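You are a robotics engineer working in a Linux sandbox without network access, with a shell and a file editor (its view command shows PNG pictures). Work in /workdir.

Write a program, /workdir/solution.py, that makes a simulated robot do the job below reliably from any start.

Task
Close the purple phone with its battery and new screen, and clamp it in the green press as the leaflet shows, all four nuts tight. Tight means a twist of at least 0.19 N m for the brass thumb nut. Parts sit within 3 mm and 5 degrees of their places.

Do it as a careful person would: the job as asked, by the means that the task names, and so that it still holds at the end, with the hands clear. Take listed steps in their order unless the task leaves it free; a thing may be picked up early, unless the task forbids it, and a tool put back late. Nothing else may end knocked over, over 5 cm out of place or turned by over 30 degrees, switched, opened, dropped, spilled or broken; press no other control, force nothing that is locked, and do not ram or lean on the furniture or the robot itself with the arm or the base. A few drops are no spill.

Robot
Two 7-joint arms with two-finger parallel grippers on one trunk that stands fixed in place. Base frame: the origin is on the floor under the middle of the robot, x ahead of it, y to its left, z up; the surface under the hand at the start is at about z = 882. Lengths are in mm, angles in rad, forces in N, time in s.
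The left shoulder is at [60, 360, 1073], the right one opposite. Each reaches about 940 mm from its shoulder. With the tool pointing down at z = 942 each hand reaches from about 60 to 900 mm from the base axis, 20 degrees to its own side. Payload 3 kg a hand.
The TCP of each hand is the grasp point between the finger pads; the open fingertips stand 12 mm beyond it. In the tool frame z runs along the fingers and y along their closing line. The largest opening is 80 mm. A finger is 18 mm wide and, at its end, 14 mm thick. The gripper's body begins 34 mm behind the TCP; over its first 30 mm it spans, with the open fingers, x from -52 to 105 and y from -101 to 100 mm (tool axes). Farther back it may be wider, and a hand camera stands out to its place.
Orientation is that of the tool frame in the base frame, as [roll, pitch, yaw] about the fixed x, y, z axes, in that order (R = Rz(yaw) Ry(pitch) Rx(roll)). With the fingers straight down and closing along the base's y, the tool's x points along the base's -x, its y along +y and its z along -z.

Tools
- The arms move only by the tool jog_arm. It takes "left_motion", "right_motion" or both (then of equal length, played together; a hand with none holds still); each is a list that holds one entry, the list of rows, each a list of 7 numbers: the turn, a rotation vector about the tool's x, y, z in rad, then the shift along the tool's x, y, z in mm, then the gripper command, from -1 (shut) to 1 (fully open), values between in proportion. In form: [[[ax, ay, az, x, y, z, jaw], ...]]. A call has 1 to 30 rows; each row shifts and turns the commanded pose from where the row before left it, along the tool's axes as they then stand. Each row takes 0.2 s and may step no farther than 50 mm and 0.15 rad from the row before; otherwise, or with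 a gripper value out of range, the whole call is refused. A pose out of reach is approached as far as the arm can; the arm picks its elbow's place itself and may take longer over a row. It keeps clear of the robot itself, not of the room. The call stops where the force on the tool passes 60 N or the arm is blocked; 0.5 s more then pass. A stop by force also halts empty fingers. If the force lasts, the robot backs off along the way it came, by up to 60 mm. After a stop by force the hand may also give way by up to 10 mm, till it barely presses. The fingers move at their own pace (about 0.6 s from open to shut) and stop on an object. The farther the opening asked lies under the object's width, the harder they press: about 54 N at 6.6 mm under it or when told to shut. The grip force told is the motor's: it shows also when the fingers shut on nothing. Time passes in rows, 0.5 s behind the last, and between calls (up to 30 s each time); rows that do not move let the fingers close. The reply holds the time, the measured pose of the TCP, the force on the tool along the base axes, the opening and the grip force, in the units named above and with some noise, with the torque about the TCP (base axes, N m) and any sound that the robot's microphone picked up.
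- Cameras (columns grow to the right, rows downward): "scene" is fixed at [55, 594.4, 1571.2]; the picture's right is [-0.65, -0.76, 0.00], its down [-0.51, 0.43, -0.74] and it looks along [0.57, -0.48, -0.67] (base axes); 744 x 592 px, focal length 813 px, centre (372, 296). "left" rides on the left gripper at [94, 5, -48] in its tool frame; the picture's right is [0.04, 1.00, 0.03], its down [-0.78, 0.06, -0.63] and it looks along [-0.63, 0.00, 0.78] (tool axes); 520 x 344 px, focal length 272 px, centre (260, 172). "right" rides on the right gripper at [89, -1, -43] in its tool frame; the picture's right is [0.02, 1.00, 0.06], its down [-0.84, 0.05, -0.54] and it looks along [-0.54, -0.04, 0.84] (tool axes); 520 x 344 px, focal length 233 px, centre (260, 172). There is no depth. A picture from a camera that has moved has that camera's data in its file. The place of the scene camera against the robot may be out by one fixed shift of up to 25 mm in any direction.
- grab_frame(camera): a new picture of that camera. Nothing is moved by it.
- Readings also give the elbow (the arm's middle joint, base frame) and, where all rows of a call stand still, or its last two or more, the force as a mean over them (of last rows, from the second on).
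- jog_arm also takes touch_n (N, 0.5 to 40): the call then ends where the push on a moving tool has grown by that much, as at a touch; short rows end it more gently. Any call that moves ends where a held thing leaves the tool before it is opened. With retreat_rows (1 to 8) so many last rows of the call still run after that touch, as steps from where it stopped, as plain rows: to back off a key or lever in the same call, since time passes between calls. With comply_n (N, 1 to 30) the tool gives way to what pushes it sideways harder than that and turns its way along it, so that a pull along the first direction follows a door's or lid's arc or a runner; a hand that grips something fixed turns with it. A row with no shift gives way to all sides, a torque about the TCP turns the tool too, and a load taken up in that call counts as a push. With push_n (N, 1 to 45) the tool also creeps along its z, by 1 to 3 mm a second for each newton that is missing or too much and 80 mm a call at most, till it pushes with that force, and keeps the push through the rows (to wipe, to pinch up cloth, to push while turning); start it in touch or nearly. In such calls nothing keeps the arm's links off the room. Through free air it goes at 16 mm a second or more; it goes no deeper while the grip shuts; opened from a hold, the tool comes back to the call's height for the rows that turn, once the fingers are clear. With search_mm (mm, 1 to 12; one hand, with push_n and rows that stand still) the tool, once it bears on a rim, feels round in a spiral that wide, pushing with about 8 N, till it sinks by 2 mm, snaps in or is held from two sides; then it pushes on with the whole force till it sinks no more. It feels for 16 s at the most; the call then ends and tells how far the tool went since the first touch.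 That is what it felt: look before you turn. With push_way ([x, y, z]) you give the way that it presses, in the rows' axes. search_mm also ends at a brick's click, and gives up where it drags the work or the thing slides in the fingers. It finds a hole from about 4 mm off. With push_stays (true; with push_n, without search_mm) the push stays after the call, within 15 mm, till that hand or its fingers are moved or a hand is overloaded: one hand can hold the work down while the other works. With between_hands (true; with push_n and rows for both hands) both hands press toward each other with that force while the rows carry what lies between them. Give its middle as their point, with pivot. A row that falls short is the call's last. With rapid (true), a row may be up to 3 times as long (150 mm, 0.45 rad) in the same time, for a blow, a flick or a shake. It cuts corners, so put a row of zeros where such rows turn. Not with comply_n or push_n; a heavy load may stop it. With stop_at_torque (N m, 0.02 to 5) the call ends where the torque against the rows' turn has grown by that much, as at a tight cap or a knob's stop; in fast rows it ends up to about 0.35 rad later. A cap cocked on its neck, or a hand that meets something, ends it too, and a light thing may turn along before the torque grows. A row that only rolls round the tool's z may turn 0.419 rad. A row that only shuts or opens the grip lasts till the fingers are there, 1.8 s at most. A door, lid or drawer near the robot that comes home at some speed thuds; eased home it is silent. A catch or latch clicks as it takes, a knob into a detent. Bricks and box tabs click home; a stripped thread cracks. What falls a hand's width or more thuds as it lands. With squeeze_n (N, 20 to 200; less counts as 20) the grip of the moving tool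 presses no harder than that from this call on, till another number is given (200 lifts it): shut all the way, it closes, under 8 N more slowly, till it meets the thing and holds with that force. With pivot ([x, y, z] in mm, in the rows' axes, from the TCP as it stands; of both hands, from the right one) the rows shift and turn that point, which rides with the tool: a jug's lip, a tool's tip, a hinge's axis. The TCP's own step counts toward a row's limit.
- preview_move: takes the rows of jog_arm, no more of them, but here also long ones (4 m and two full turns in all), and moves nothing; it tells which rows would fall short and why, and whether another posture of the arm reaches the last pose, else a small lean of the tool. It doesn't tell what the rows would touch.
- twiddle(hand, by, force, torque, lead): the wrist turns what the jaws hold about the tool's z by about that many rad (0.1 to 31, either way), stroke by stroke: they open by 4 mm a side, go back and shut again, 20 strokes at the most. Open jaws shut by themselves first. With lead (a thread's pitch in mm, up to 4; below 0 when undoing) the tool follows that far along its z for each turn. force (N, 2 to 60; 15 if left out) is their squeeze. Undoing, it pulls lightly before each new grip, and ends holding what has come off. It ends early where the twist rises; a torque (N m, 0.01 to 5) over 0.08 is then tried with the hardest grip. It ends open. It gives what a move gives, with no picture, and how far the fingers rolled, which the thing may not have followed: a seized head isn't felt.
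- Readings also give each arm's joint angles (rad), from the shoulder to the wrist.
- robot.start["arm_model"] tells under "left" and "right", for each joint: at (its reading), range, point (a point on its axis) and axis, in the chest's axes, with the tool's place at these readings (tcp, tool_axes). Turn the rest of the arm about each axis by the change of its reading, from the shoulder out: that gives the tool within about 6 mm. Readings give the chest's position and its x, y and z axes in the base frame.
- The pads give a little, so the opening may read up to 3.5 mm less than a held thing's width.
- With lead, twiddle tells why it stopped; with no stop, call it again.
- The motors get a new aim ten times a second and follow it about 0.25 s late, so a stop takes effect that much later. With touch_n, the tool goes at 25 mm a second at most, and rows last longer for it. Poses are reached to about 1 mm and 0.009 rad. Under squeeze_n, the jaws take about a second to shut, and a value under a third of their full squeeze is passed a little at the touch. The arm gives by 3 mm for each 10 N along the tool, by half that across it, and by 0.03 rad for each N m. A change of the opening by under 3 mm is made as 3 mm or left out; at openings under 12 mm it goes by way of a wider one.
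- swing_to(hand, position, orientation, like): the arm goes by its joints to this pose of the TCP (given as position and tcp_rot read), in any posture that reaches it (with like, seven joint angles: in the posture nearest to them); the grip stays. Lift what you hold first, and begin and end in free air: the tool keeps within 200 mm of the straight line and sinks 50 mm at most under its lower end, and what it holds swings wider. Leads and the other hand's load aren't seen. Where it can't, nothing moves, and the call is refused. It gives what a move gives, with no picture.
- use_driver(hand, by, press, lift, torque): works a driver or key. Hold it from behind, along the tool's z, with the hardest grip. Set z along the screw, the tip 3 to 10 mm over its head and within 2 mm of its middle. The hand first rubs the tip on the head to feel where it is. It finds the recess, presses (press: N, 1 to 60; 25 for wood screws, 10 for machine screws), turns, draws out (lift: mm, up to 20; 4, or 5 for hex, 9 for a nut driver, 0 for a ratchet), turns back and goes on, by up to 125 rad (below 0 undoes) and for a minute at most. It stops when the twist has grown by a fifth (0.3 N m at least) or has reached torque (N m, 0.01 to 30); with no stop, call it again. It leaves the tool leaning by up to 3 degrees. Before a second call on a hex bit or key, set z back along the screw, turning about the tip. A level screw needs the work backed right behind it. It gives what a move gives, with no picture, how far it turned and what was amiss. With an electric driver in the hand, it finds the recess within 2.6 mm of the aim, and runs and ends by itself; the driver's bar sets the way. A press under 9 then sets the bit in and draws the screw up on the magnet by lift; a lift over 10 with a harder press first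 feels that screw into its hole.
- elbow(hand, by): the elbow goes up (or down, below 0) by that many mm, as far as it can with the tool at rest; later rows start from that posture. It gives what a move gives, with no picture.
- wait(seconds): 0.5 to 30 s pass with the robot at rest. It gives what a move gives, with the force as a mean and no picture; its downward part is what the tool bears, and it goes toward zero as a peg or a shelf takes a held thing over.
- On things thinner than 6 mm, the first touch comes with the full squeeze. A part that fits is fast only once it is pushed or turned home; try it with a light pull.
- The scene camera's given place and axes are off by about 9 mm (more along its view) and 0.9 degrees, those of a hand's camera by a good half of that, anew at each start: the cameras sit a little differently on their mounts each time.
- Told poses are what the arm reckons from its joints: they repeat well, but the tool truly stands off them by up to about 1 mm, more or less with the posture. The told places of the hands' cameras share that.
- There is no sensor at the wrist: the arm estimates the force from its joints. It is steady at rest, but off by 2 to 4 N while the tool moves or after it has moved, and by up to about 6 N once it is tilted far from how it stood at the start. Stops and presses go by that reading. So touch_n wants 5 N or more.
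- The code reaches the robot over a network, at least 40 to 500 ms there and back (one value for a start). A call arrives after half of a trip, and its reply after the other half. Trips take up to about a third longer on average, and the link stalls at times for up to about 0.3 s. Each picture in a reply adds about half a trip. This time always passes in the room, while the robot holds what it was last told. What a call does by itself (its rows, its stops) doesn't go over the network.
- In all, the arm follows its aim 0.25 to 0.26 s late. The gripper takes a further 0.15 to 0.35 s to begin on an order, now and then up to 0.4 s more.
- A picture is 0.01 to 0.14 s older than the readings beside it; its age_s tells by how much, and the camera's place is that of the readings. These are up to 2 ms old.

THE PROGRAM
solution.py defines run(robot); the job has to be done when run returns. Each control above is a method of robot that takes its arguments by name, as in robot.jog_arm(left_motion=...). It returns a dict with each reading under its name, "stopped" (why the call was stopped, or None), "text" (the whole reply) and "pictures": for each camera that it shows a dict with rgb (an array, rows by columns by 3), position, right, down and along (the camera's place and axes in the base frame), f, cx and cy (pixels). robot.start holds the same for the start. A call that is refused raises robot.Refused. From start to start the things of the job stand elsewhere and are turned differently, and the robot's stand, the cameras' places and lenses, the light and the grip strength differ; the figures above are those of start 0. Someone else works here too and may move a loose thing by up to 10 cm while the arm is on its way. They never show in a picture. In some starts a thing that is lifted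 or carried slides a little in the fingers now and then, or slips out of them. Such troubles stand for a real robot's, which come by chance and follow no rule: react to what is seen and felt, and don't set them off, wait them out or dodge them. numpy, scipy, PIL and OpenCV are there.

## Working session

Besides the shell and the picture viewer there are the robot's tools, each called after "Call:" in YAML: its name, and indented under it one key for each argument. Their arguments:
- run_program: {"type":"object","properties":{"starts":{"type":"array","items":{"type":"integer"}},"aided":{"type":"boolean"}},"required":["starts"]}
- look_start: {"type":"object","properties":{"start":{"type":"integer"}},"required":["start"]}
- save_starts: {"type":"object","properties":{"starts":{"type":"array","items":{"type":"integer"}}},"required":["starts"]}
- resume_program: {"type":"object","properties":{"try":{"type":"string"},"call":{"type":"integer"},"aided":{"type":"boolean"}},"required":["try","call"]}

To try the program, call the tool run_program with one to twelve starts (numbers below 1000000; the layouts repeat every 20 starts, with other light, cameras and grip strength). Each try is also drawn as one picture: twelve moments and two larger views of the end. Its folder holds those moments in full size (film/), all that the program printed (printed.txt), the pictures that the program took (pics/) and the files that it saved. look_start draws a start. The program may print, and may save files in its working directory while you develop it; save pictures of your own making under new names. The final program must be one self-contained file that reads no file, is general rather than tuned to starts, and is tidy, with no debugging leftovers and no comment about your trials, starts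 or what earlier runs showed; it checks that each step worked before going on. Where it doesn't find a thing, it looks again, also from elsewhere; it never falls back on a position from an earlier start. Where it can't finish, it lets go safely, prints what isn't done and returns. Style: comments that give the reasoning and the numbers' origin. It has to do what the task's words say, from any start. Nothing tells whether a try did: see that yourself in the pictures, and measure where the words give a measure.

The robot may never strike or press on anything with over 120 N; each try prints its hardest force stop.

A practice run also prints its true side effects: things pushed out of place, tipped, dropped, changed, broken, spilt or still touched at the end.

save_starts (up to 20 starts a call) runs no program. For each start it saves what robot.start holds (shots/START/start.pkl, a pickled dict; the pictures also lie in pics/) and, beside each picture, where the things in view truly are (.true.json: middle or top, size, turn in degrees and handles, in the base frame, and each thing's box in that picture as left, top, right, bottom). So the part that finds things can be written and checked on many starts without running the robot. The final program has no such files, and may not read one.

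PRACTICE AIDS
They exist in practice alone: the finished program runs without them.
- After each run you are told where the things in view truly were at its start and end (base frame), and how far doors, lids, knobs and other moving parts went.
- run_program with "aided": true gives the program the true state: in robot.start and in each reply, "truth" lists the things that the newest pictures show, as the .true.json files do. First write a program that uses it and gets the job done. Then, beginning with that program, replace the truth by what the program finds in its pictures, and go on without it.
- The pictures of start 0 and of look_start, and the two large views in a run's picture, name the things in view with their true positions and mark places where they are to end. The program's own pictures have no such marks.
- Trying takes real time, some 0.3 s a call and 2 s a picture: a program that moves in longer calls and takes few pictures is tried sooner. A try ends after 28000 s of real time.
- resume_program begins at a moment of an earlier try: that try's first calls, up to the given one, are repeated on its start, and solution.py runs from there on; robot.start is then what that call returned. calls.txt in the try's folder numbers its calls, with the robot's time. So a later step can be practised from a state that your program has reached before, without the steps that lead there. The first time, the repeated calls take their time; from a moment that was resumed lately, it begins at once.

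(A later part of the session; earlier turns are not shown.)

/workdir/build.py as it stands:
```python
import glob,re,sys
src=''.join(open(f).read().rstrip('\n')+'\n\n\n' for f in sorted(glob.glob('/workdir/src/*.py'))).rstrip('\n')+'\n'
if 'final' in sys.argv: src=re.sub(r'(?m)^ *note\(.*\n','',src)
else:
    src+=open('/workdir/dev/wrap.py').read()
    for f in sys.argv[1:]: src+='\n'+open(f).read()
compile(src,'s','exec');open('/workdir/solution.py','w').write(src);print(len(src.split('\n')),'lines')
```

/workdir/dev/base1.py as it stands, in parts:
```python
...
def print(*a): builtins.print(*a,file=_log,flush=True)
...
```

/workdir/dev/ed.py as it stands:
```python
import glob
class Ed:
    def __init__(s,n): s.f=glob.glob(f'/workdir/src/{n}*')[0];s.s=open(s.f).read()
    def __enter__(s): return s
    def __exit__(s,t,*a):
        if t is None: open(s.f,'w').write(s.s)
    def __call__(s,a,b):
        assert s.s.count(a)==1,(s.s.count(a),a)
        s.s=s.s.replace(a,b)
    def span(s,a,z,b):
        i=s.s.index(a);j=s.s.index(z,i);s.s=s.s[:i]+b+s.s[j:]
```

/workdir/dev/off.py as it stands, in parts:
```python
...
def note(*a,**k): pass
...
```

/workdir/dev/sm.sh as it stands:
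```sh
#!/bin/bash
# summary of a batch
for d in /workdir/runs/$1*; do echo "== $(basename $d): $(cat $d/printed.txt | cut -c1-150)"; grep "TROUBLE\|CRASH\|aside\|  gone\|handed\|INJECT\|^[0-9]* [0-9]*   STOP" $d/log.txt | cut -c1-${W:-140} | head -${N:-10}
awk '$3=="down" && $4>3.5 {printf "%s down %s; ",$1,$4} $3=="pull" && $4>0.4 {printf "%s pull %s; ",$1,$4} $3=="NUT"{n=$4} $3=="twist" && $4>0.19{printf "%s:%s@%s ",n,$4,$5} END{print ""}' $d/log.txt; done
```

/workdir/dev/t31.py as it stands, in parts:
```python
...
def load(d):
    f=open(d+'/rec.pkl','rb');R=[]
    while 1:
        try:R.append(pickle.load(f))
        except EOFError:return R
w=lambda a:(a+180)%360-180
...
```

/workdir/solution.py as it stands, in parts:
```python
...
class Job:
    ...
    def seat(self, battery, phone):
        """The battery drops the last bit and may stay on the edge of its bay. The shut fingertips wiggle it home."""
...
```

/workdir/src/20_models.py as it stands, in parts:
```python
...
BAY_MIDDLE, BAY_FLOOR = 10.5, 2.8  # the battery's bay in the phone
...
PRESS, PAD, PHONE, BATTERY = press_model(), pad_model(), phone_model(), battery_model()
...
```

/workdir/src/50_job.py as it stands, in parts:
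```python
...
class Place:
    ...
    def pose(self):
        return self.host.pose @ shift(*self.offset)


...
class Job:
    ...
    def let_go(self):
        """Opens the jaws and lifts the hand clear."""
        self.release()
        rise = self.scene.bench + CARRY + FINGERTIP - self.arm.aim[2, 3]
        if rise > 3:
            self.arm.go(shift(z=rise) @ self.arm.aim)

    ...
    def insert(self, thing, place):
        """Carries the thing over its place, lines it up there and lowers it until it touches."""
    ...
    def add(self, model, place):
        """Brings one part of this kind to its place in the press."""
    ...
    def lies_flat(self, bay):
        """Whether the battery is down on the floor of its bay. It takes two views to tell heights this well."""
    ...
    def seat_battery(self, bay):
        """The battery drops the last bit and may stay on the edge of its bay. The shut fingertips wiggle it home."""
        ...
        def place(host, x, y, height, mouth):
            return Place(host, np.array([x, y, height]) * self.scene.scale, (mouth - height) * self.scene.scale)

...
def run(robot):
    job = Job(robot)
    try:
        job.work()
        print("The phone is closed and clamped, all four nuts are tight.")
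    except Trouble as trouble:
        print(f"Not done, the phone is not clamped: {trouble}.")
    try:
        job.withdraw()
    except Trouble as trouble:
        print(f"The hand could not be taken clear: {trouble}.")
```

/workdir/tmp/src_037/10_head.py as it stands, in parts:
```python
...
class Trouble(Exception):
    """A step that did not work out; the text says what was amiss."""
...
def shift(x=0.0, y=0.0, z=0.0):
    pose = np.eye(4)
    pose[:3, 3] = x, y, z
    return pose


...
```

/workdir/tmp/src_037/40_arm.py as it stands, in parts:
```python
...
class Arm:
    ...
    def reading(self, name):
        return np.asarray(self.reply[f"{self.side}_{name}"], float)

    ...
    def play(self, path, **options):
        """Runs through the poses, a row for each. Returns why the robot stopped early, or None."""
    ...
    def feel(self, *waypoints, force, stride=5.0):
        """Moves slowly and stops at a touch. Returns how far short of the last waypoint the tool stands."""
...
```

```bash
cd /workdir && python - <<'E'
import sys;sys.path.insert(0,'dev')
from ed import Ed
with Ed(50) as r:
    r.span('''            short = arm.feel(shift(z=-4) @ top''','''        raise Trouble("the battery does not''','''            arm.feel(shift(z=-4) @ top, force=6, stride=2)
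            pressed = shift(z=arm.pose[2, 3] - arm.aim[2, 3] - 2.5) @ arm.aim  # the arm gives by this much at 8 N
            note("  rub", arm.pose[2, 3] - top[2, 3], arm.reading("ft_force"))
            cross = (0, 0), (1, 0), (-1, 0), (0, 0), (0, 1), (0, -1), (0, 0)
            arm.play([pressed @ shift(reach * x, reach * y) for x, y in cross for _ in range(3)])
            note("  rubbed", arm.pose[2, 3] - top[2, 3], arm.reading("ft_force"))
            self.let_go()
            if self.lies_flat(bay):
                return
''')
    r('''        battery = self.add(BATTERY, place(phone, BAY_MIDDLE, 0, BAY_FLOOR, PHONE.height))
        self.seat(battery, phone)
''','''        bay = place(phone, BAY_MIDDLE, 0, BAY_FLOOR, PHONE.height)
        self.add(BATTERY, bay)
        self.seat_battery(bay)
''')
E
cat > dev/ends.py <<'E'
"""the last true pose of every part against the press, less what it should be"""
import sys,re;sys.path.insert(0,'dev')
from t31 import *
Z=dict(pad=(17,33.3),phone=(23.9,),battery=(24.8,),screen=(29,),plate=(53.2,),spacer=(48.2,),nut=(59.2,))
for d in sorted(sum((glob.glob('runs/'+p+'*') for p in sys.argv[1:]),[])):
    if not os.path.exists(d+'/rec.pkl') or 'all four' not in open(d+'/printed.txt').read(): continue
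    R=load(d);got={};p0=None
    for m in range(len(R)):
        P=[t for t in R[m][2].get('truth') or [] if t['name'].endswith('press')]
        if P: p0=P[0];break
    if not p0: continue
    last=None
    for m in range(len(R)-1,len(R)-60,-1):
        T=R[m][2].get('truth') or [];P=[t for t in T if t['name'].endswith('press')]
        if not P: continue
        p=P[0];last=last or p;a=np.radians(p['yaw']);M=np.array([[np.cos(a),np.sin(a)],[-np.sin(a),np.cos(a)]]);s=p['size'][0]/176
        for t in T:
            k=t['name'].split()[-1]
            if k in Z and 'yaw' in t:
                xy=M@np.subtract(t['centre'],p['centre'])[:2];z=t['centre'][2]-p['centre'][2]+29.6*s
                i=int(np.argmin([abs(z-q*s) for q in Z[k]]));want=np.sign(xy)*[72,43] if k in('spacer','nut') else np.array([10.5*(k=='battery'),0])
                got.setdefault((k,i,tuple(want)),(np.linalg.norm(xy-want*s),z-Z[k][i]*s,max(t['tilt'] if t['tilt']<90 else 180-t['tilt'],0 if k in('spacer','nut') else abs((t['yaw']-p['yaw']+90)%180-90))))
    o=[]
    for k in Z:
        v=np.array([g for q,g in got.items() if q[0]==k])
        o.append('%s%d %.1f %+.1f %d'%(k[:3],len(v),v[:,0].max(),v[np.abs(v[:,1]).argmax(),1],v[:,2].max()) if len(v) else k[:3]+' -')
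    print(d[5:8],d[14:],' | '.join(o),'| press %d mm %d deg'%(np.linalg.norm(np.subtract(last['centre'],p0['centre'])),w(last['yaw']-p0['yaw'])))
E
python dev/ends.py 024 025 026 028 03; python build.py
```

```text
024 125 pad2 1.4 -0.7 0 | pho1 1.0 -0.4 0 | bat1 0.9 -0.3 0 | scr1 1.4 -0.4 0 | pla1 1.4 -0.1 1 | spa4 1.9 -1.2 0 | nut4 1.1 -0.9 0 | press 3 mm -3 deg
024 135 pad2 1.4 -0.4 0 | pho1 0.0 +0.3 0 | bat1 1.0 -0.6 0 | scr1 1.4 -0.4 0 | pla1 1.4 +0.1 0 | spa3 1201.2 -921.2 0 | nut4 1.1 -0.4 0 | press 12 mm -19 deg
024 142 pad2 0.0 +0.4 0 | pho1 1.0 +0.6 0 | bat1 0.3 -0.3 0 | scr1 0.0 +0.6 0 | pla1 0.0 -0.1 0 | spa4 1.3 -0.2 0 | nut4 1.3 +0.1 0 | press 6 mm -1 deg
024 147 pad2 1.0 -0.7 0 | pho1 0.0 -0.3 0 | bat1 0.5 -0.2 1 | scr1 0.0 -0.4 0 | pla1 1.0 -0.5 0 | spa4 1.2 -0.5 0 | nut4 0.8 -0.4 0 | press 1 mm -1 deg
024 155 pad2 1.4 -0.4 0 | pho1 1.0 +0.3 0 | bat1 0.7 -0.6 0 | scr1 0.0 -0.4 0 | pla1 0.0 +0.1 0 | spa4 1.3 -0.2 0 | nut4 1.0 -0.4 0 | press 1 mm -9 deg
024 157 pad2 0.0 -0.7 1 | pho1 0.0 -0.3 1 | bat1 0.4 -0.2 1 | scr1 0.0 -0.4 1 | pla1 1.0 -0.5 1 | spa4 1.7 -0.5 0 | nut4 0.7 -0.4 0 | press 1 mm 0 deg
025 140 pad2 1.0 -0.7 0 | pho1 1.0 -0.3 0 | bat1 1.1 -0.2 0 | scr1 1.0 -0.4 0 | pla1 1.0 -0.6 0 | spa4 1.2 -0.6 0 | nut4 0.6 -0.6 0 | press 12 mm -1 deg
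025 141 pad2 1.0 +0.5 0 | pho1 1.0 +0.6 0 | bat1 0.6 -0.3 0 | scr1 1.0 +0.6 0 | pla1 0.0 -0.3 0 | spa4 0.9 +0.6 0 | nut4 0.9 +0.7 0 | press 2 mm -2 deg
025 144 pad2 0.0 -0.5 0 | pho1 1.4 +0.4 0 | bat1 0.2 -0.5 0 | scr1 1.0 -0.4 0 | pla1 0.0 -0.3 0 | spa4 1.2 -0.5 0 | nut4 1.0 +0.1 0 | press 1 mm 0 deg
025 146 pad2 0.0 -0.8 0 | pho1 1.0 -0.5 0 | bat1 1.3 -0.3 0 | scr1 0.0 -0.4 0 | pla1 1.0 -0.9 0 | spa4 1.4 -1.1 0 | nut4 0.8 -0.8 0 | press 1 mm 0 deg
025 148 pad2 0.0 -0.5 0 | pho1 0.0 -0.6 0 | bat1 0.2 -0.4 0 | scr1 0.0 -0.4 0 | pla1 0.0 -0.4 0 | spa4 1.3 -0.6 0 | nut4 0.3 -0.1 0 | press 1 mm 0 deg
025 150 pad2 1.4 +1.4 0 | pho1 0.0 -0.5 0 | bat1 1.6 +2.6 0 | scr1 0.0 +1.6 0 | pla1 1.0 +1.2 0 | spa4 1.2 +1.0 0 | nut4 0.8 +1.4 0 | press 3 mm -8 deg
025 154 pad2 1.0 +0.7 0 | pho1 0.0 +0.3 0 | bat1 0.6 +0.5 0 | scr1 0.0 +0.6 1 | pla1 1.0 +0.0 1 | spa4 1.4 +0.7 0 | nut4 1.2 +0.4 0 | press 2 mm -2 deg
025 156 pad2 0.0 -0.7 0 | pho1 0.0 -0.3 0 | bat1 0.5 -0.2 0 | scr1 0.0 -0.4 0 | pla1 0.0 -0.5 1 | spa4 1.3 -0.5 0 | nut4 0.7 -0.4 0 | press 21 mm -34 deg
025 158 pad1 1.4 -0.3 0 | pho1 1.0 +0.3 0 | bat - | scr1 0.0 -0.4 0 | pla1 1.0 +0.0 0 | spa4 1.3 -0.3 0 | nut4 1.6 -0.6 0 | press 2 mm -1 deg
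026 135 pad2 1.0 -0.4 0 | pho1 0.0 +0.3 0 | bat1 0.4 -0.6 0 | scr1 1.0 -0.4 0 | pla1 0.0 +0.1 0 | spa4 1.5 -0.2 0 | nut4 0.8 -0.4 0 | press 5 mm -7 deg
026 150 pad2 0.0 -0.6 0 | pho1 0.0 -0.5 0 | bat1 0.5 -0.4 0 | scr1 0.0 -0.4 0 | pla1 1.0 +0.2 0 | spa4 0.9 +0.0 0 | nut4 0.9 -0.6 0 | press 1 mm 2 deg
026 152 pad2 1.4 -0.5 0 | pho1 0.0 +0.4 0 | bat1 0.3 -0.4 0 | scr1 1.0 -0.4 0 | pla1 1.0 -0.4 0 | spa4 2.0 +0.4 0 | nut4 1.3 -0.1 0 | press 2 mm -2 deg
026 156 pad2 1.0 -0.7 0 | pho1 1.0 -0.3 0 | bat1 1.0 -0.2 0 | scr1 0.0 -0.4 0 | pla1 1.0 -0.5 0 | spa4 1.7 -0.5 0 | nut4 1.2 -0.4 0 | press 3 mm -8 deg
028 203 pad2 1.0 +0.4 0 | pho1 0.0 +0.6 0 | bat1 0.9 -0.3 0 | scr1 0.0 +0.6 0 | pla1 1.0 -0.1 0 | spa4 1.1 -0.2 0 | nut4 1.0 +0.1 0 | press 2 mm -4 deg
028 208 pad2 1.0 -0.5 1 | pho1 1.4 -0.6 1 | bat1 1.0 -0.4 1 | scr1 0.0 -0.4 0 | pla1 0.0 -0.4 0 | spa4 1.3 -0.6 0 | nut4 1.3 -0.1 0 | press 1 mm 1 deg
035 213 pad2 1.0 +0.4 1 | pho1 1.0 +0.5 0 | bat1 0.8 +0.7 0 | scr1 0.0 +0.6 0 | pla1 0.0 +0.1 0 | spa4 1.3 +0.9 0 | nut4 1.3 -0.8 0 | press 10 mm -19 deg
035 215 pad2 1.4 -0.4 0 | pho1 1.0 +0.3 0 | bat1 0.6 -0.6 0 | scr1 0.0 -0.4 0 | pla1 0.0 +0.1 0 | spa4 0.6 -0.2 0 | nut4 0.8 -0.4 0 | press 15 mm -42 deg
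037 205 pad2 1.0 -0.7 1 | pho1 1.0 -0.4 0 | bat1 0.2 -0.3 1 | scr1 0.0 -0.4 1 | pla1 1.0 -0.1 0 | spa4 2.1 -0.2 0 | nut4 1.2 -0.9 0 | press 8 mm -6 deg
037 213 pad2 0.0 +0.4 1 | pho1 0.0 +0.5 1 | bat1 0.3 +0.7 1 | scr1 0.0 +0.6 0 | pla1 0.0 +0.1 1 | spa4 1.7 +0.9 0 | nut4 1.1 -0.8 0 | press 10 mm -6 deg
037 215 pad2 1.0 -0.4 0 | pho1 1.0 +0.3 1 | bat1 0.1 -0.6 1 | scr1 1.4 -0.4 0 | pla1 0.0 +0.1 0 | spa4 1.2 -0.2 0 | nut4 0.9 -0.4 0 | press 2 mm -5 deg
038 156 pad2 1.4 +1.3 1 | pho1 1.4 -0.3 0 | bat1 0.9 +2.8 1 | scr1 1.0 +1.6 1 | pla1 1.4 +1.5 1 | spa4 2.2 +2.5 1 | nut4 0.6 +2.6 0 | press 8 mm -13 deg
1664 lines
```

Call:
run_program:
  starts: [156,150,221,223,226,228,232,235]
  aided: true

```text
start 156: the program ran to its end; ended at 977 s after 525 calls; force stops 0; side effects: none; picture: runs/044_start156/film.png
truly, at the start (base frame, mm): green screen press middle [340.0, 151.0, 914.0], turned 14.0 degrees; red press pad middle [404.0, -81.0, 900.0], turned 15.0 degrees; open purple phone middle [332.0, 269.0, 900.0], turned 8.0 degrees; pouch battery middle [588.0, -44.0, 898.0], turned 14.0 degrees; replacement screen middle [381.0, 6.0, 898.0], turned 15.0 degrees; red press pad middle [608.0, -125.0, 899.0], turned 14.0 degrees; pressure plate middle [554.0, 88.0, 913.0], turned -76.0 degrees; nylon spacer middle [540.0, 308.0, 893.0], turned 51.0 degrees; nylon spacer middle [563.0, 274.0, 893.0], turned 16.0 degrees; nylon spacer middle [466.0, 212.0, 893.0], turned 23.0 degrees; nylon spacer middle [475.0, 311.0, 893.0], turned -83.0 degrees; brass thumb nut middle [512.0, 254.0, 896.0], turned 104.0 degrees; brass thumb nut middle [524.0, 206.0, 896.0], turned 104.0 degrees; brass thumb nut middle [555.0, 237.0, 896.0], turned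 -156.0 degrees; brass thumb nut middle [456.0, 257.0, 896.0], turned 168.0 degrees; phone mat middle [332.0, 269.0, 890.0], turned -82.0 degrees
truly, at the end (base frame, mm): green screen press middle [341.0, 151.0, 914.0], turned 13.0 degrees; red press pad middle [341.0, 150.0, 901.0], turned 13.0 degrees; pressure plate middle [341.0, 151.0, 937.0], turned -167.0 degrees; nylon spacer middle [400.0, 208.0, 932.0], turned 49.0 degrees; nylon spacer middle [280.0, 93.0, 932.0], turned -8.0 degrees; nylon spacer middle [261.0, 176.0, 932.0], turned 168.0 degrees; nylon spacer middle [420.0, 124.0, 932.0], turned -80.0 degrees; brass thumb nut middle [280.0, 93.0, 943.0], turned 101.0 degrees; brass thumb nut middle [420.0, 125.0, 943.0], turned -50.0 degrees; brass thumb nut middle [401.0, 208.0, 943.0], turned -79.0 degrees; brass thumb nut middle [261.0, 177.0, 943.0], turned 18.0 degrees; bath lid middle [619.0, -367.0, 999.0], turned to -0.0 degrees (shut 0.0, open 105.0); bath run key middle [541.0, -451.0, 936.0], slid to -0.0 (shut 0.0, open 2.0); corroded circuit board middle [389.0, -303.0, 885.0], turned 160.0 degrees; ultrasonic cleaning bath middle [594.0, -374.0, 939.0], turned -76.0 degrees; corroded circuit board middle [401.0, -193.0, 885.0], turned 167.0 degrees
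truly, parts that move: bath lid turns from 0 (shut) to 105 (open) degrees: -0 at the start, -0 to -0 on the way, -0 at the end; bath run key slides from 0 (shut) to 2 (open) mm: -0 at the start, -0 to -0 on the way, -0 at the end
The phone is closed and clamped, all four nuts are tight.

start 150: the program ran to its end; ended at 1280 s after 649 calls; force stops 0; side effects: none; picture: runs/044_start150/film.png
truly, at the start (base frame, mm): green screen press middle [371.0, 126.0, 905.0], turned 1.0 degrees; red press pad middle [402.0, -100.0, 891.0], turned 3.0 degrees; open purple phone middle [408.0, 250.0, 893.0], turned 6.0 degrees; pouch battery middle [585.0, -117.0, 891.0], turned -3.0 degrees; replacement screen middle [397.0, -8.0, 889.0], turned 3.0 degrees; red press pad middle [592.0, -202.0, 891.0], turned 3.0 degrees; pressure plate middle [554.0, -9.0, 905.0], turned 6.0 degrees; nylon spacer middle [623.0, 270.0, 885.0], turned 131.0 degrees; nylon spacer middle [518.0, 147.0, 885.0], turned -130.0 degrees; nylon spacer middle [612.0, 172.0, 885.0], turned -9.0 degrees; nylon spacer middle [515.0, 213.0, 885.0], turned 11.0 degrees; brass thumb nut middle [559.0, 203.0, 888.0], turned 59.0 degrees; brass thumb nut middle [567.0, 257.0, 888.0], turned 45.0 degrees; brass thumb nut middle [528.0, 78.0, 888.0], turned -61.0 degrees; brass thumb nut middle [619.0, 115.0, 888.0], turned -8.0 degrees; bath lid middle [553.0, -434.0, 991.0], turned to -0.0 degrees (shut 0.0, open 105.0)
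truly, at the end (base frame, mm): green screen press middle [366.0, 130.0, 905.0], turned 2.0 degrees; pressure plate middle [366.0, 130.0, 928.0], turned 2.0 degrees; nylon spacer middle [437.0, 91.0, 923.0], turned 13.0 degrees; brass thumb nut middle [437.0, 91.0, 934.0], turned -152.0 degrees; brass thumb nut middle [434.0, 174.0, 934.0], turned 79.0 degrees; bath lid middle [553.0, -434.0, 991.0], turned to -0.0 degrees (shut 0.0, open 105.0); bath run key middle [461.0, -500.0, 928.0], slid to -0.0 (shut 0.0, open 2.0); ultrasonic cleaning bath middle [528.0, -435.0, 931.0], turned -87.0 degrees; corroded circuit board middle [368.0, -284.0, 878.0], turned 100.0 degrees; corroded circuit board middle [363.0, -191.0, 878.0], turned 90.0 degrees; phone mat middle [408.0, 250.0, 883.0], turned -84.0 degrees
truly, parts that move: bath lid turns from 0 (shut) to 105 (open) degrees: -0 at the start, -0 to -0 on the way, -0 at the end; bath run key slides from 0 (shut) to 2 (open) mm: -0 at the start, -0 to -0 on the way, -0 at the end
The phone is closed and clamped, all four nuts are tight.

start 221: the program ran to its end; ended at 756 s after 442 calls; force stops 0; side effects: none; picture: runs/044_start221/film.png
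truly, at the start (base frame, mm): green screen press middle [399.0, 92.0, 905.0], turned 3.0 degrees; red press pad middle [430.0, -124.0, 891.0], turned 10.0 degrees; open purple phone middle [347.0, 207.0, 891.0], turned -4.0 degrees; pouch battery middle [615.0, -112.0, 890.0], turned 10.0 degrees; replacement screen middle [414.0, -32.0, 889.0], turned 10.0 degrees; red press pad middle [629.0, -194.0, 891.0], turned 10.0 degrees; pressure plate middle [592.0, 22.0, 904.0], turned -80.0 degrees; nylon spacer middle [597.0, 247.0, 885.0], turned -9.0 degrees; nylon spacer middle [615.0, 187.0, 885.0], turned 4.0 degrees; nylon spacer middle [606.0, 153.0, 885.0], turned -16.0 degrees; nylon spacer middle [545.0, 247.0, 885.0], turned 100.0 degrees; brass thumb nut middle [563.0, 191.0, 888.0], turned 100.0 degrees; brass thumb nut middle [525.0, 139.0, 888.0], turned -110.0 degrees; brass thumb nut middle [510.0, 246.0, 888.0], turned 36.0 degrees; brass thumb nut middle [510.0, 199.0, 888.0], turned 115.0 degrees; bath lid middle [620.0, -437.0, 990.0], turned to -0.0 degrees (shut 0.0, open 105.0)
truly, at the end (base frame, mm): green screen press middle [397.0, 92.0, 905.0], turned 2.0 degrees; red press pad middle [398.0, 91.0, 893.0], turned 2.0 degrees; pressure plate middle [397.0, 91.0, 928.0], turned -178.0 degrees; nylon spacer middle [466.0, 136.0, 924.0], turned -18.0 degrees; nylon spacer middle [469.0, 51.0, 924.0], turned -5.0 degrees; nylon spacer middle [324.0, 131.0, 923.0], turned -44.0 degrees; nylon spacer middle [328.0, 46.0, 923.0], turned 102.0 degrees; brass thumb nut middle [466.0, 137.0, 935.0], turned 154.0 degrees; brass thumb nut middle [470.0, 52.0, 935.0], turned -46.0 degrees; brass thumb nut middle [328.0, 46.0, 934.0], turned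 -110.0 degrees; brass thumb nut middle [324.0, 131.0, 934.0], turned 29.0 degrees; corroded circuit board middle [392.0, -366.0, 877.0], turned -100.0 degrees; bath lid middle [620.0, -437.0, 990.0], turned to -0.0 degrees (shut 0.0, open 105.0); bath run key middle [536.0, -514.0, 928.0], slid to -0.0 (shut 0.0, open 2.0); corroded circuit board middle [360.0, -259.0, 877.0], turned 144.0 degrees; ultrasonic cleaning bath middle [595.0, -441.0, 931.0], turned -80.0 degrees
truly, parts that move: bath lid turns from 0 (shut) to 105 (open) degrees: -0 at the start, -0 to -0 on the way, -0 at the end; bath run key slides from 0 (shut) to 2 (open) mm: -0 at the start, -0 to -0 on the way, -0 at the end
The phone is closed and clamped, all four nuts are tight.

start 223: the program ran to its end; ended at 1034 s after 533 calls; force stops 0; side effects: none; picture: runs/044_start223/film.png
truly, at the start (base frame, mm): green screen press middle [452.0, 94.0, 918.0], turned -3.0 degrees; red press pad middle [465.0, -119.0, 904.0], turned -4.0 degrees; open purple phone middle [497.0, 214.0, 906.0], turned 0.0 degrees; pouch battery middle [646.0, -167.0, 902.0], turned -18.0 degrees; replacement screen middle [471.0, -30.0, 903.0], turned -4.0 degrees; red press pad middle [640.0, -253.0, 903.0], turned -4.0 degrees; pressure plate middle [637.0, -24.0, 917.0], turned 100.0 degrees; nylon spacer middle [681.0, 120.0, 898.0], turned -22.0 degrees; nylon spacer middle [679.0, 166.0, 898.0], turned 125.0 degrees; nylon spacer middle [651.0, 111.0, 898.0], turned 15.0 degrees; nylon spacer middle [662.0, 224.0, 898.0], turned 10.0 degrees; brass thumb nut middle [716.0, 192.0, 901.0], turned -149.0 degrees; brass thumb nut middle [607.0, 108.0, 901.0], turned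 -125.0 degrees; brass thumb nut middle [615.0, 220.0, 901.0], turned -23.0 degrees; brass thumb nut middle [640.0, 156.0, 901.0], turned -51.0 degrees; bath lid middle [574.0, -471.0, 1004.0], turned to -0.0 degrees (shut 0.0, open 105.0)
truly, at the end (base frame, mm): green screen press middle [440.0, 102.0, 918.0], turned -8.0 degrees; pressure plate middle [440.0, 102.0, 941.0], turned -8.0 degrees; nylon spacer middle [503.0, 50.0, 936.0], turned -33.0 degrees; nylon spacer middle [365.0, 70.0, 936.0], turned 117.0 degrees; nylon spacer middle [376.0, 153.0, 936.0], turned -1.0 degrees; nylon spacer middle [515.0, 133.0, 936.0], turned 2.0 degrees; brass thumb nut middle [516.0, 133.0, 947.0], turned -112.0 degrees; brass thumb nut middle [377.0, 153.0, 947.0], turned -129.0 degrees; brass thumb nut middle [365.0, 70.0, 947.0], turned -2.0 degrees; brass thumb nut middle [504.0, 50.0, 947.0], turned 12.0 degrees; bath lid middle [574.0, -471.0, 1004.0], turned to -0.0 degrees (shut 0.0, open 105.0); bath run key middle [473.0, -526.0, 941.0], slid to -0.0 (shut 0.0, open 2.0); corroded circuit board middle [394.0, -335.0, 891.0], turned -85.0 degrees; ultrasonic cleaning bath middle [548.0, -469.0, 944.0], turned -94.0 degrees; corroded circuit board middle [391.0, -243.0, 891.0], turned 86.0 degrees; phone mat middle [497.0, 214.0, 896.0], turned -90.0 degrees
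truly, parts that move: bath lid turns from 0 (shut) to 105 (open) degrees: -0 at the start, -0 to -0 on the way, -0 at the end; bath run key slides from 0 (shut) to 2 (open) mm: -0 at the start, -0 to -0 on the way, -0 at the end
The phone is closed and clamped, all four nuts are tight.

start 226: the program ran to its end; ended at 1206 s after 578 calls; force stops 0; side effects: none; picture: runs/044_start226/film.png
truly, at the start (base frame, mm): green screen press middle [369.0, 67.0, 901.0], turned 3.0 degrees; red press pad middle [410.0, -133.0, 887.0], turned 7.0 degrees; open purple phone middle [374.0, 208.0, 888.0], turned 5.0 degrees; pouch battery middle [591.0, -167.0, 886.0], turned 2.0 degrees; replacement screen middle [399.0, -42.0, 885.0], turned 7.0 degrees; red press pad middle [593.0, -251.0, 887.0], turned 2.0 degrees; pressure plate middle [586.0, -31.0, 901.0], turned -88.0 degrees; nylon spacer middle [630.0, 202.0, 881.0], turned 109.0 degrees; nylon spacer middle [604.0, 138.0, 881.0], turned 157.0 degrees; nylon spacer middle [582.0, 166.0, 881.0], turned 36.0 degrees; nylon spacer middle [567.0, 201.0, 881.0], turned 169.0 degrees; brass thumb nut middle [538.0, 88.0, 884.0], turned 167.0 degrees; brass thumb nut middle [514.0, 171.0, 884.0], turned 84.0 degrees; brass thumb nut middle [532.0, 200.0, 884.0], turned -167.0 degrees; brass thumb nut middle [620.0, 98.0, 884.0], turned -124.0 degrees; phone mat middle [374.0, 208.0, 878.0], turned -85.0 degrees
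truly, at the end (base frame, mm): green screen press middle [358.0, 65.0, 901.0], turned -13.0 degrees; pressure plate middle [357.0, 65.0, 923.0], turned 167.0 degrees; nylon spacer middle [435.0, 89.0, 919.0], turned 97.0 degrees; nylon spacer middle [416.0, 8.0, 919.0], turned 153.0 degrees; nylon spacer middle [299.0, 121.0, 919.0], turned 43.0 degrees; nylon spacer middle [281.0, 40.0, 918.0], turned 155.0 degrees; brass thumb nut middle [417.0, 9.0, 929.0], turned -91.0 degrees; brass thumb nut middle [299.0, 121.0, 929.0], turned 65.0 degrees; brass thumb nut middle [281.0, 40.0, 929.0], turned -147.0 degrees; brass thumb nut middle [435.0, 90.0, 929.0], turned -172.0 degrees; bath lid middle [543.0, -472.0, 986.0], turned to -0.0 degrees (shut 0.0, open 105.0); bath run key middle [448.0, -536.0, 924.0], slid to -0.0 (shut 0.0, open 2.0); corroded circuit board middle [356.0, -338.0, 873.0], turned 120.0 degrees; ultrasonic cleaning bath middle [517.0, -473.0, 927.0], turned -89.0 degrees; corroded circuit board middle [338.0, -226.0, 873.0], turned 76.0 degrees; phone mat middle [374.0, 208.0, 878.0], turned -85.0 degrees
truly, parts that move: bath lid turns from 0 (shut) to 105 (open) degrees: -0 at the start, -0 to -0 on the way, -0 at the end; bath run key slides from 0 (shut) to 2 (open) mm: -0 at the start, -0 to -0 on the way, -0 at the end
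The phone is closed and clamped, all four nuts are tight.

start 228: the program ran to its end; ended at 799 s after 470 calls; force stops 0; side effects: none; picture: runs/044_start228/film.png
truly, at the start (base frame, mm): green screen press middle [415.0, 86.0, 900.0], turned 11.0 degrees; red press pad middle [402.0, -140.0, 886.0], turned -14.0 degrees; open purple phone middle [475.0, 213.0, 888.0], turned -7.0 degrees; pouch battery middle [594.0, -189.0, 885.0], turned -164.0 degrees; replacement screen middle [422.0, -58.0, 884.0], turned -14.0 degrees; red press pad middle [583.0, -280.0, 886.0], turned -7.0 degrees; pressure plate middle [612.0, -48.0, 899.0], turned 83.0 degrees; nylon spacer middle [677.0, 167.0, 880.0], turned 145.0 degrees; nylon spacer middle [694.0, 112.0, 880.0], turned 135.0 degrees; nylon spacer middle [524.0, -59.0, 875.0], turned 1.0 degrees; nylon spacer middle [651.0, 185.0, 880.0], turned -78.0 degrees; brass thumb nut middle [634.0, 153.0, 883.0], turned -138.0 degrees; brass thumb nut middle [625.0, 106.0, 883.0], turned -139.0 degrees; brass thumb nut middle [601.0, 193.0, 883.0], turned 28.0 degrees; brass thumb nut middle [585.0, 107.0, 883.0], turned -113.0 degrees; corroded circuit board middle [349.0, -216.0, 873.0], turned 76.0 degrees
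truly, at the end (base frame, mm): green screen press middle [413.0, 88.0, 900.0], turned 11.0 degrees; pressure plate middle [413.0, 88.0, 922.0], turned 11.0 degrees; nylon spacer middle [473.0, 141.0, 917.0], turned 176.0 degrees; nylon spacer middle [354.0, 35.0, 917.0], turned 157.0 degrees; nylon spacer middle [339.0, 114.0, 918.0], turned 14.0 degrees; nylon spacer middle [489.0, 61.0, 917.0], turned -67.0 degrees; brass thumb nut middle [473.0, 141.0, 928.0], turned 66.0 degrees; brass thumb nut middle [488.0, 61.0, 928.0], turned 40.0 degrees; brass thumb nut middle [354.0, 35.0, 928.0], turned -140.0 degrees; brass thumb nut middle [338.0, 115.0, 928.0], turned -98.0 degrees; bath lid middle [506.0, -496.0, 986.0], turned to -0.0 degrees (shut 0.0, open 105.0); bath run key middle [403.0, -545.0, 923.0], slid to -0.0 (shut 0.0, open 2.0); ultrasonic cleaning bath middle [481.0, -492.0, 927.0], turned -97.0 degrees; corroded circuit board middle [336.0, -314.0, 873.0], turned 122.0 degrees; corroded circuit board middle [349.0, -216.0, 873.0], turned 76.0 degrees; phone mat middle [475.0, 213.0, 878.0], turned -97.0 degrees
truly, parts that move: bath lid turns from 0 (shut) to 105 (open) degrees: -0 at the start, -0 to -0 on the way, -0 at the end; bath run key slides from 0 (shut) to 2 (open) mm: -0 at the start, -0 to -0 on the way, -0 at the end
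The phone is closed and clamped, all four nuts are tight.

start 232: the program ran to its end; ended at 1430 s after 690 calls; force stops 0; side effects: none; picture: runs/044_start232/film.png
truly, at the start (base frame, mm): green screen press middle [421.0, 155.0, 899.0], turned -10.0 degrees; red press pad middle [407.0, -63.0, 885.0], turned -5.0 degrees; open purple phone middle [442.0, 298.0, 887.0], turned 1.0 degrees; pouch battery middle [587.0, -91.0, 885.0], turned -178.0 degrees; replacement screen middle [414.0, 25.0, 884.0], turned -5.0 degrees; red press pad middle [572.0, -181.0, 886.0], turned -6.0 degrees; pressure plate middle [602.0, 70.0, 899.0], turned -43.0 degrees; nylon spacer middle [662.0, 283.0, 880.0], turned 87.0 degrees; nylon spacer middle [666.0, 246.0, 880.0], turned 96.0 degrees; nylon spacer middle [591.0, 195.0, 880.0], turned -55.0 degrees; nylon spacer middle [606.0, 280.0, 880.0], turned 109.0 degrees; brass thumb nut middle [559.0, 251.0, 883.0], turned -82.0 degrees; brass thumb nut middle [556.0, 182.0, 883.0], turned -165.0 degrees; brass thumb nut middle [561.0, 310.0, 883.0], turned 133.0 degrees; brass thumb nut middle [647.0, 161.0, 883.0], turned -76.0 degrees; phone mat middle [442.0, 298.0, 877.0], turned -89.0 degrees
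truly, at the end (base frame, mm): green screen press middle [419.0, 151.0, 899.0], turned -11.0 degrees; pressure plate middle [419.0, 152.0, 921.0], turned -11.0 degrees; nylon spacer middle [494.0, 178.0, 917.0], turned 85.0 degrees; nylon spacer middle [478.0, 98.0, 917.0], turned 100.0 degrees; brass thumb nut middle [479.0, 98.0, 927.0], turned 162.0 degrees; brass thumb nut middle [360.0, 205.0, 927.0], turned 5.0 degrees; brass thumb nut middle [344.0, 124.0, 927.0], turned -9.0 degrees; brass thumb nut middle [494.0, 178.0, 927.0], turned 127.0 degrees; bath lid middle [524.0, -407.0, 985.0], turned to -0.0 degrees (shut 0.0, open 105.0); bath run key middle [423.0, -461.0, 923.0], slid to -0.0 (shut 0.0, open 2.0); ultrasonic cleaning bath middle [498.0, -405.0, 926.0], turned -95.0 degrees; corroded circuit board middle [335.0, -236.0, 872.0], turned 108.0 degrees; phone mat middle [442.0, 298.0, 877.0], turned -89.0 degrees; corroded circuit board middle [356.0, -161.0, 872.0], turned 60.0 degrees; lid middle [597.0, -734.0, 1044.0], turned 85.0 degrees; steel drying tray middle [319.0, -691.0, 879.0], turned 85.0 degrees
truly, parts that move: bath lid turns from 0 (shut) to 105 (open) degrees: -0 at the start, -0 to -0 on the way, -0 at the end; bath run key slides from 0 (shut) to 2 (open) mm: -0 at the start, -0 to -0 on the way, -0 at the end
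The phone is closed and clamped, all four nuts are tight.

start 235: the program ran to its end; ended at 971 s after 521 calls; force stops 0; side effects: none; picture: runs/044_start235/film.png
truly, at the start (base frame, mm): green screen press middle [430.0, -12.0, 901.0], turned -19.0 degrees; red press pad middle [374.0, -211.0, 888.0], turned -2.0 degrees; open purple phone middle [470.0, 119.0, 889.0], turned -2.0 degrees; pouch battery middle [559.0, -273.0, 887.0], turned -11.0 degrees; replacement screen middle [377.0, -123.0, 886.0], turned -2.0 degrees; red press pad middle [544.0, -354.0, 888.0], turned -11.0 degrees; pressure plate middle [585.0, -140.0, 901.0], turned -101.0 degrees; nylon spacer middle [656.0, 72.0, 882.0], turned 165.0 degrees; nylon spacer middle [676.0, 10.0, 882.0], turned -130.0 degrees; nylon spacer middle [549.0, 11.0, 882.0], turned -105.0 degrees; nylon spacer middle [579.0, -31.0, 882.0], turned 172.0 degrees; brass thumb nut middle [617.0, 28.0, 885.0], turned 79.0 degrees; brass thumb nut middle [621.0, -14.0, 885.0], turned -108.0 degrees; brass thumb nut middle [585.0, 92.0, 885.0], turned 54.0 degrees; brass thumb nut middle [566.0, 37.0, 885.0], turned -38.0 degrees; bath lid middle [450.0, -579.0, 988.0], turned to -0.0 degrees (shut 0.0, open 105.0)
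truly, at the end (base frame, mm): green screen press middle [430.0, -12.0, 901.0], turned -18.0 degrees; red press pad middle [431.0, -12.0, 889.0], turned -18.0 degrees; open purple phone middle [431.0, -13.0, 896.0], turned -19.0 degrees; replacement screen middle [430.0, -12.0, 900.0], turned -18.0 degrees; pressure plate middle [430.0, -12.0, 923.0], turned 162.0 degrees; nylon spacer middle [506.0, 4.0, 918.0], turned -119.0 degrees; nylon spacer middle [379.0, 46.0, 918.0], turned 6.0 degrees; nylon spacer middle [480.0, -71.0, 918.0], turned -56.0 degrees; brass thumb nut middle [506.0, 4.0, 928.0], turned -55.0 degrees; brass thumb nut middle [481.0, -71.0, 928.0], turned 118.0 degrees; brass thumb nut middle [354.0, -29.0, 928.0], turned -101.0 degrees; brass thumb nut middle [380.0, 47.0, 928.0], turned -168.0 degrees; bath lid middle [450.0, -579.0, 988.0], turned to -0.0 degrees (shut 0.0, open 105.0); corroded circuit board middle [306.0, -374.0, 875.0], turned 124.0 degrees; corroded circuit board middle [285.0, -307.0, 875.0], turned 109.0 degrees; ultrasonic cleaning bath middle [424.0, -574.0, 929.0], turned -101.0 degrees
truly, parts that move: bath lid turns from 0 (shut) to 105 (open) degrees: -0 at the start, -0 to -0 on the way, -0 at the end
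The phone is closed and clamped, all four nuts are tight.
```

```bash
cd /workdir; W=120 bash dev/sm.sh 044 | cut -c1-260; python dev/ends.py 044; grep "  flat" runs/044*/log.txt | cut -c6-130
```

```text
== 044_start150: The phone is closed and clamped, all four nuts are tight.
0:0.31@6.00 0:0.52@6.04 1:0.38@5.75 1:0.27@5.76 1:0.44@5.77 2:0.26@5.97 2:0.26@5.99 2:0.36@6.00 2:0.22@6.03 2:0.50@6.04 3:0.30@5.85 3:0.36@5.90 3:0.48@5.91 1:0.39@5.78 
== 044_start156: The phone is closed and clamped, all four nuts are tight.
1:0.24@4.94 1:0.28@4.97 2:0.25@5.16 3:0.21@4.93 3:0.32@4.97 0:0.47@5.10 1:0.42@4.99 2:0.51@5.17 3:0.35@4.98 
== 044_start221: The phone is closed and clamped, all four nuts are tight.
0:0.30@4.61 0:0.88@4.63 1:0.48@3.98 2:0.64@4.62 3:0.46@4.07 
== 044_start223: The phone is closed and clamped, all four nuts are tight.
1:0.27@5.02 3:0.31@5.04 0:0.20@5.11 0:0.27@5.12 0:0.65@5.15 1:0.44@5.03 2:0.56@5.08 3:0.22@5.05 3:0.55@5.06 
== 044_start226: The phone is closed and clamped, all four nuts are tight.
1:0.20@4.74 1:0.23@4.77 2:0.24@5.02 0:0.28@4.96 0:0.32@4.97 0:0.34@4.98 1:0.42@4.79 2:0.40@5.04 3:0.30@5.28 3:0.48@5.31 0:0.38@4.99 1:0.31@4.80 2:0.64@5.05 
== 044_start228: The phone is closed and clamped, all four nuts are tight.
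220 pull 0.50; 0:0.22@5.10 1:0.52@4.62 2:0.35@4.56 2:0.28@4.58 2:0.50@4.59 3:0.55@4.57 0:0.41@5.11 
== 044_start232: The phone is closed and clamped, all four nuts are tight.
48 80   STOP stopped in row 9 (right hand): the held thing left the tool; the commanded pose is now the measured one
312 576 TROUBLE the nut does not go in
315 588   aside <406.7 -63.7 897.3 h-10.2 t0.2> 2.96 TRUE 360 206 926 h-17 t0
48 down 10.34; 243 pull 2.20; 270 pull 1.80; 278 pull 1.70; 286 pull 1.60; 294 pull 1.60; 302 pull 1.50; 310 pull 1.10; 3:0.27@5.65 0:0.21@5.69 0:0.34@5.72 0:0.45@5.73 1:0.23@5.51 1:0.28@5.52 1:0.39@5.54 2:0.22@5.59 2:0.35@5.61 2:0.34@5.62 3:0.43@5.67 
== 044_start235: The phone is closed and clamped, all four nuts are tight.
1:0.33@5.09 3:0.40@5.09 0:0.35@5.05 0:0.34@5.07 1:0.44@5.10 2:0.38@5.11 2:0.50@5.12 
044 150 pad2 1.0 -0.6 0 | pho1 1.0 -0.5 0 | bat1 0.9 -0.4 0 | scr1 1.0 -0.4 0 | pla1 0.0 +0.2 0 | spa4 1.1 +0.0 0 | nut4 0.1 -0.6 0 | press 6 mm 1 deg
044 156 pad2 1.0 -0.7 0 | pho1 1.4 -0.3 0 | bat1 1.8 -0.2 0 | scr1 0.0 -0.4 0 | pla1 0.0 -0.5 0 | spa4 1.5 -0.5 0 | nut4 0.9 -0.4 0 | press 1 mm -1 deg
044 221 pad2 1.4 +0.5 0 | pho1 1.0 +0.6 0 | bat1 1.5 -0.3 1 | scr1 0.0 +0.6 0 | pla1 1.0 -0.3 0 | spa4 1.2 +0.6 0 | nut4 1.2 +0.7 0 | press 2 mm -1 deg
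044 223 pad2 1.4 +0.4 0 | pho1 1.0 +0.6 0 | bat1 1.0 -0.3 0 | scr1 0.0 +0.6 0 | pla1 0.0 -0.1 0 | spa4 1.0 -0.2 0 | nut4 0.9 +0.1 0 | press 14 mm -5 deg
044 226 pad2 1.0 -0.8 0 | pho1 1.0 -0.5 0 | bat1 1.0 -0.3 0 | scr1 0.0 -0.4 0 | pla1 1.0 -0.9 0 | spa4 1.1 -1.1 0 | nut4 0.6 -0.8 0 | press 11 mm -16 deg
044 228 pad2 1.4 -0.5 0 | pho1 1.0 -0.6 0 | bat1 1.5 -0.4 0 | scr1 0.0 -0.4 0 | pla1 0.0 -0.4 0 | spa4 1.3 -0.6 0 | nut4 0.7 -0.1 0 | press 2 mm 0 deg
044 232 pad2 1.0 -0.5 0 | pho1 0.0 +0.4 0 | bat1 0.2 -0.4 0 | scr1 1.0 -0.4 0 | pla1 1.0 -0.4 0 | spa4 1.2 +0.4 0 | nut4 1.0 -0.1 0 | press 4 mm -1 deg
044 235 pad2 1.0 -0.4 1 | pho1 1.4 +0.3 1 | bat1 1.2 -0.6 1 | scr1 0.0 -0.4 0 | pla1 0.0 +0.1 0 | spa4 1.3 -0.2 0 | nut4 1.3 -0.4 0 | press 0 mm 1 deg
044_start150/log.txt:94 144   flat -0.17 [10.3 0.6 2.2 -7.8 3.8 0.8] 0.79 0.99 TRUE 381 127 899 h1 t0
044_start156/log.txt:94 139   flat 0.13 [10.5 -0.0 2.5 -11.1 2.9 -0.5] 0.88 1.00 TRUE 350 155 907 h14 t0
044_start221/log.txt:92 139   flat 0.10 [10.6 0.6 2.5 -10.5 1.9 0.4] 0.89 0.98 TRUE 409 93 899 h3 t0
044_start223/log.txt:92 148   flat 0.05 [10.9 0.1 2.4 -9.9 3.9 -0.4] 0.85 1.00 TRUE 463 96 912 h-4 t0
044_start226/log.txt:92 169   flat -0.39 [10.5 0.5 2.2 -4.6 -0.7 0.0] 0.82 0.99 TRUE 378 69 894 h4 t0
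044_start228/log.txt:92 136   flat 0.01 [10.3 0.5 2.5 -2.6 3.7 -0.3] 0.83 0.99 TRUE 425 88 894 h11 t0
044_start232/log.txt:98 172   flat 0.24 [10.2 0.5 2.7 -3.5 4.4 -0.1] 0.87 1.00 TRUE 431 153 893 h-10 t0
044_start235/log.txt:92 137   flat -0.12 [10.5 -0.0 2.1 -11.0 1.9 -1.7] 0.87 0.99 TRUE 440 -16 895 h-19 t0
```

```bash
cd /workdir; awk '{n=$1; sub(/^\./,"",n)} n+0>=210 && n+0<=385' runs/044_start232/log.txt | grep "  down\|stroke\|pull\|ADD\|gripped\|  held" | cut -c1-140 | head -70
```

```text
210 360 ADD nut
216 370   gripped 24.00 26.26 63.70
219 376   held 0.80 [-0.0 -0.2 0.5 0.0 0.0 0.0] 24.00 63.70 TRUE 360 206 965 h-87 t0
221 378   held 0.88 [-0.0 0.0 0.0 -0.0 0.0 0.0] 24.00 63.80 TRUE 360 205 933 h-87 t0
222 380   down -0.64 [0.3 0.0 0.6 -2.3 1.0 0.2] [-0.8 1.1 4.3] 24.00
.223 384   stroke 5.02 0.80 False <359.9 206.5 941.1 h141.2 t0.3> [-1.9 1.8 7.1] -2.51 23.80 TRUE 360 207 926 h-16 t0
224 386   pull 0.00 [-0.5 0.1 -5.7]
229 396 ADD nut
235 405   gripped 23.80 26.26 64.50
238 411   held 0.86 [-0.0 -0.2 0.3 0.0 -0.0 0.0] 23.80 63.70 TRUE 481 102 965 h-4 t0
240 413   held 0.82 [-0.0 -0.2 -0.2 0.0 -0.0 0.0] 23.80 63.40 TRUE 481 102 934 h-3 t0
241 415   down -0.42 [0.1 -0.4 0.4 -4.1 -6.7 -3.3] [-0.8 0.7 5.3] 24.00
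.242 420   stroke 5.03 0.80 False <481.4 102.0 942.3 h136.7 t0.3> [0.0 1.9 7.4] -3.38 23.80 TRUE 481 103 926 h69 t6
243 421   pull 2.20 [-0.2 -0.8 -2.1]
248 432   held 0.82 [-0.0 0.2 0.2 -0.0 0.0 -0.0] 23.80 64.00 TRUE 481 102 934 h-3 t0
249 434   down -1.08 [0.5 -0.4 1.1 2.9 -2.7 -0.5] [-0.7 -2.0 -0.6] 23.80
.250 439   stroke 5.03 0.80 False <479.9 101.8 940.7 h136.7 t0.2> [-3.8 0.4 -0.4] -3.39 23.80 TRUE 480 101 926 h69 t0
251 440   pull 0.00 [-3.2 -1.4 -6.0]
256 451 ADD nut
262 460   gripped 25.10 26.26 64.20
265 467   held 0.84 [-0.0 -0.1 0.3 0.0 -0.0 0.0] 25.10 63.50 TRUE 345 126 965 h-160 t0
267 469   held 0.78 [-0.0 -0.1 0.0 0.0 -0.0 0.0] 25.10 64.40 TRUE 345 126 934 h-160 t0
268 471   down 0.55 [1.1 -0.6 -0.5 1.4 -0.2 2.1] [-0.1 -2.8 8.1] 23.80
.269 476   stroke 5.03 0.80 False <345.7 124.0 942.8 h128.9 t0.8> [0.1 -1.3 12.8] -2.57 23.80 TRUE 343 127 926 h-73 t9
270 477   pull 1.80 [0.8 -2.4 -1.7]
275 488   held 0.62 [0.0 -0.0 2.2 0.0 -0.0 0.0] 23.80 64.10 TRUE 348 128 930 h-145 t9
276 491   down 2.77 [1.4 -0.5 -2.8 -2.6 -2.2 -2.2] [-0.1 -0.5 1.6] 23.80
.277 495   stroke 5.03 0.80 False <344.8 123.3 942.7 h129.1 t0.6> [-2.1 1.6 7.0] -2.57 23.80 TRUE 342 127 926 h-72 t8
278 496   pull 1.70 [-0.8 -0.5 -0.5]
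283 508   held 0.53 [-0.0 -0.2 0.2 0.0 -0.0 0.0] 23.80 64.00 TRUE 348 128 928 h-145 t9
284 510   down 2.83 [0.0 -1.1 -2.8 -0.6 -2.2 -2.0] [-0.2 -1.4 0.7] 23.80
.285 514   stroke 5.03 0.80 False <346.9 123.7 942.4 h129.2 t0.3> [-0.5 -0.9 7.8] -2.57 23.80 TRUE 344 127 926 h-73 t8
286 515   pull 1.60 [0.8 -1.4 -1.3]
291 527   held 0.55 [-0.0 0.0 0.1 0.0 -0.0 0.0] 23.80 63.60 TRUE 348 127 928 h-145 t8
292 529   down 2.82 [2.4 -1.2 -2.8 1.4 -0.2 -8.1] [0.6 -1.9 0.7] 23.80
.293 534   stroke 5.04 0.80 False <345.9 121.2 942.3 h128.2 t0.6> [0.0 1.2 8.0] -2.58 23.80 TRUE 343 125 926 h-74 t7
294 535   pull 1.60 [-1.3 -0.8 -0.4]
299 547   held 0.55 [0.0 0.2 -0.2 -0.0 -0.0 -0.0] 23.80 63.80 TRUE 348 130 928 h-145 t8
300 549   down 2.58 [0.7 0.3 -2.6 -2.5 -0.2 -6.8] [-1.1 0.4 1.0] 23.80
.301 553   stroke 5.03 0.80 False <345.0 124.2 942.5 h128.7 t0.5> [-1.1 0.7 7.7] -2.57 23.80 TRUE 342 128 926 h-73 t7
302 555   pull 1.50 [0.3 -1.3 -1.1]
307 566   held 0.44 [-0.0 0.2 -1.1 -0.0 -0.0 0.0] 23.80 64.00 TRUE 348 128 928 h-146 t5
308 568   down 2.08 [0.6 -2.1 -2.1 1.4 -0.2 -1.6] [-0.1 0.8 0.4] 23.80
.309 572   stroke 5.03 0.80 False <346.5 122.5 943.0 h128.9 t0.4> [0.1 1.7 6.8] -2.57 23.80 TRUE 343 126 927 h-74 t5
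310 574   pull 1.10 [-0.6 0.0 -0.4]
319 593 ADD nut
325 602   gripped 23.80 26.26 64.70
328 608   held 0.90 [0.0 -0.3 -0.2 0.0 0.0 0.0] 23.80 63.50 TRUE 345 125 964 h-146 t0
330 610   held 0.86 [-0.0 0.1 0.4 0.0 -0.0 -0.0] 23.80 65.00 TRUE 345 125 933 h-146 t0
331 612   down 0.48 [0.8 0.1 -0.5 -0.5 2.8 -2.1] [-0.5 -0.4 0.9] 23.80
.332 617   stroke 4.95 0.79 False <345.6 125.4 942.0 h133.7 t0.2> [-0.7 -1.0 3.1] -3.35 23.80 TRUE 345 126 926 h-69 t0
333 618   pull 0.00 [1.4 -2.4 -5.8]
338 628 ADD nut
344 638   gripped 23.80 26.26 64.00
347 643   held 0.86 [-0.0 -0.2 -0.2 0.0 0.0 -0.0] 23.80 63.80 TRUE 495 181 963 h7 t0
349 645   held 0.88 [0.0 -0.1 0.5 0.0 0.0 -0.0] 23.80 64.20 TRUE 495 180 933 h7 t1
350 648   down 0.16 [-0.2 -0.1 -0.2 2.6 -1.3 -4.8] [-1.1 -0.6 -0.8] 23.80
.351 652   stroke 5.03 0.80 False <495.1 181.5 942.7 h146.1 t0.6> [-0.5 1.6 2.3] -3.37 23.80 TRUE 495 181 926 h79 t0
352 653   pull 0.00 [0.6 0.1 -5.8]
.364 677   stroke 4.44 1.51 False <360.4 206.4 941.6 h155.8 t0.1> [-3.5 -3.9 3.9] -3.31 24.30 TRUE 360 206 925 h88 t0
.368 687   stroke 4.70 2.26 False <360.9 205.5 940.3 h155.8 t0.5> [1.8 -3.5 0.5] -3.31 24.30 TRUE 360 206 924 h178 t0
.372 697   stroke 4.71 3.01 False <361.0 206.0 939.4 h155.9 t0.2> [0.1 -1.8 -0.5] -3.31 24.30 TRUE 360 206 924 h-92 t0
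.376 708   stroke 4.70 3.76 False <361.3 205.8 938.6 h155.7 t0.3> [2.1 -3.6 2.1] -3.31 24.30 TRUE 360 206 923 h-2 t0
.380 719   stroke 4.71 4.51 False <360.7 205.9 937.3 h155.5 t0.3> [-1.2 -1.4 3.5] -3.31 24.30 TRUE 360 206 922 h88 t0
.384 727   stroke 0.58 4.60 False <360.6 206.4 937.2 h32.1 t0.1> [-0.9 -1.6 -1.6] 0.35 24.30 TRUE 360 206 922 h55 t0
```

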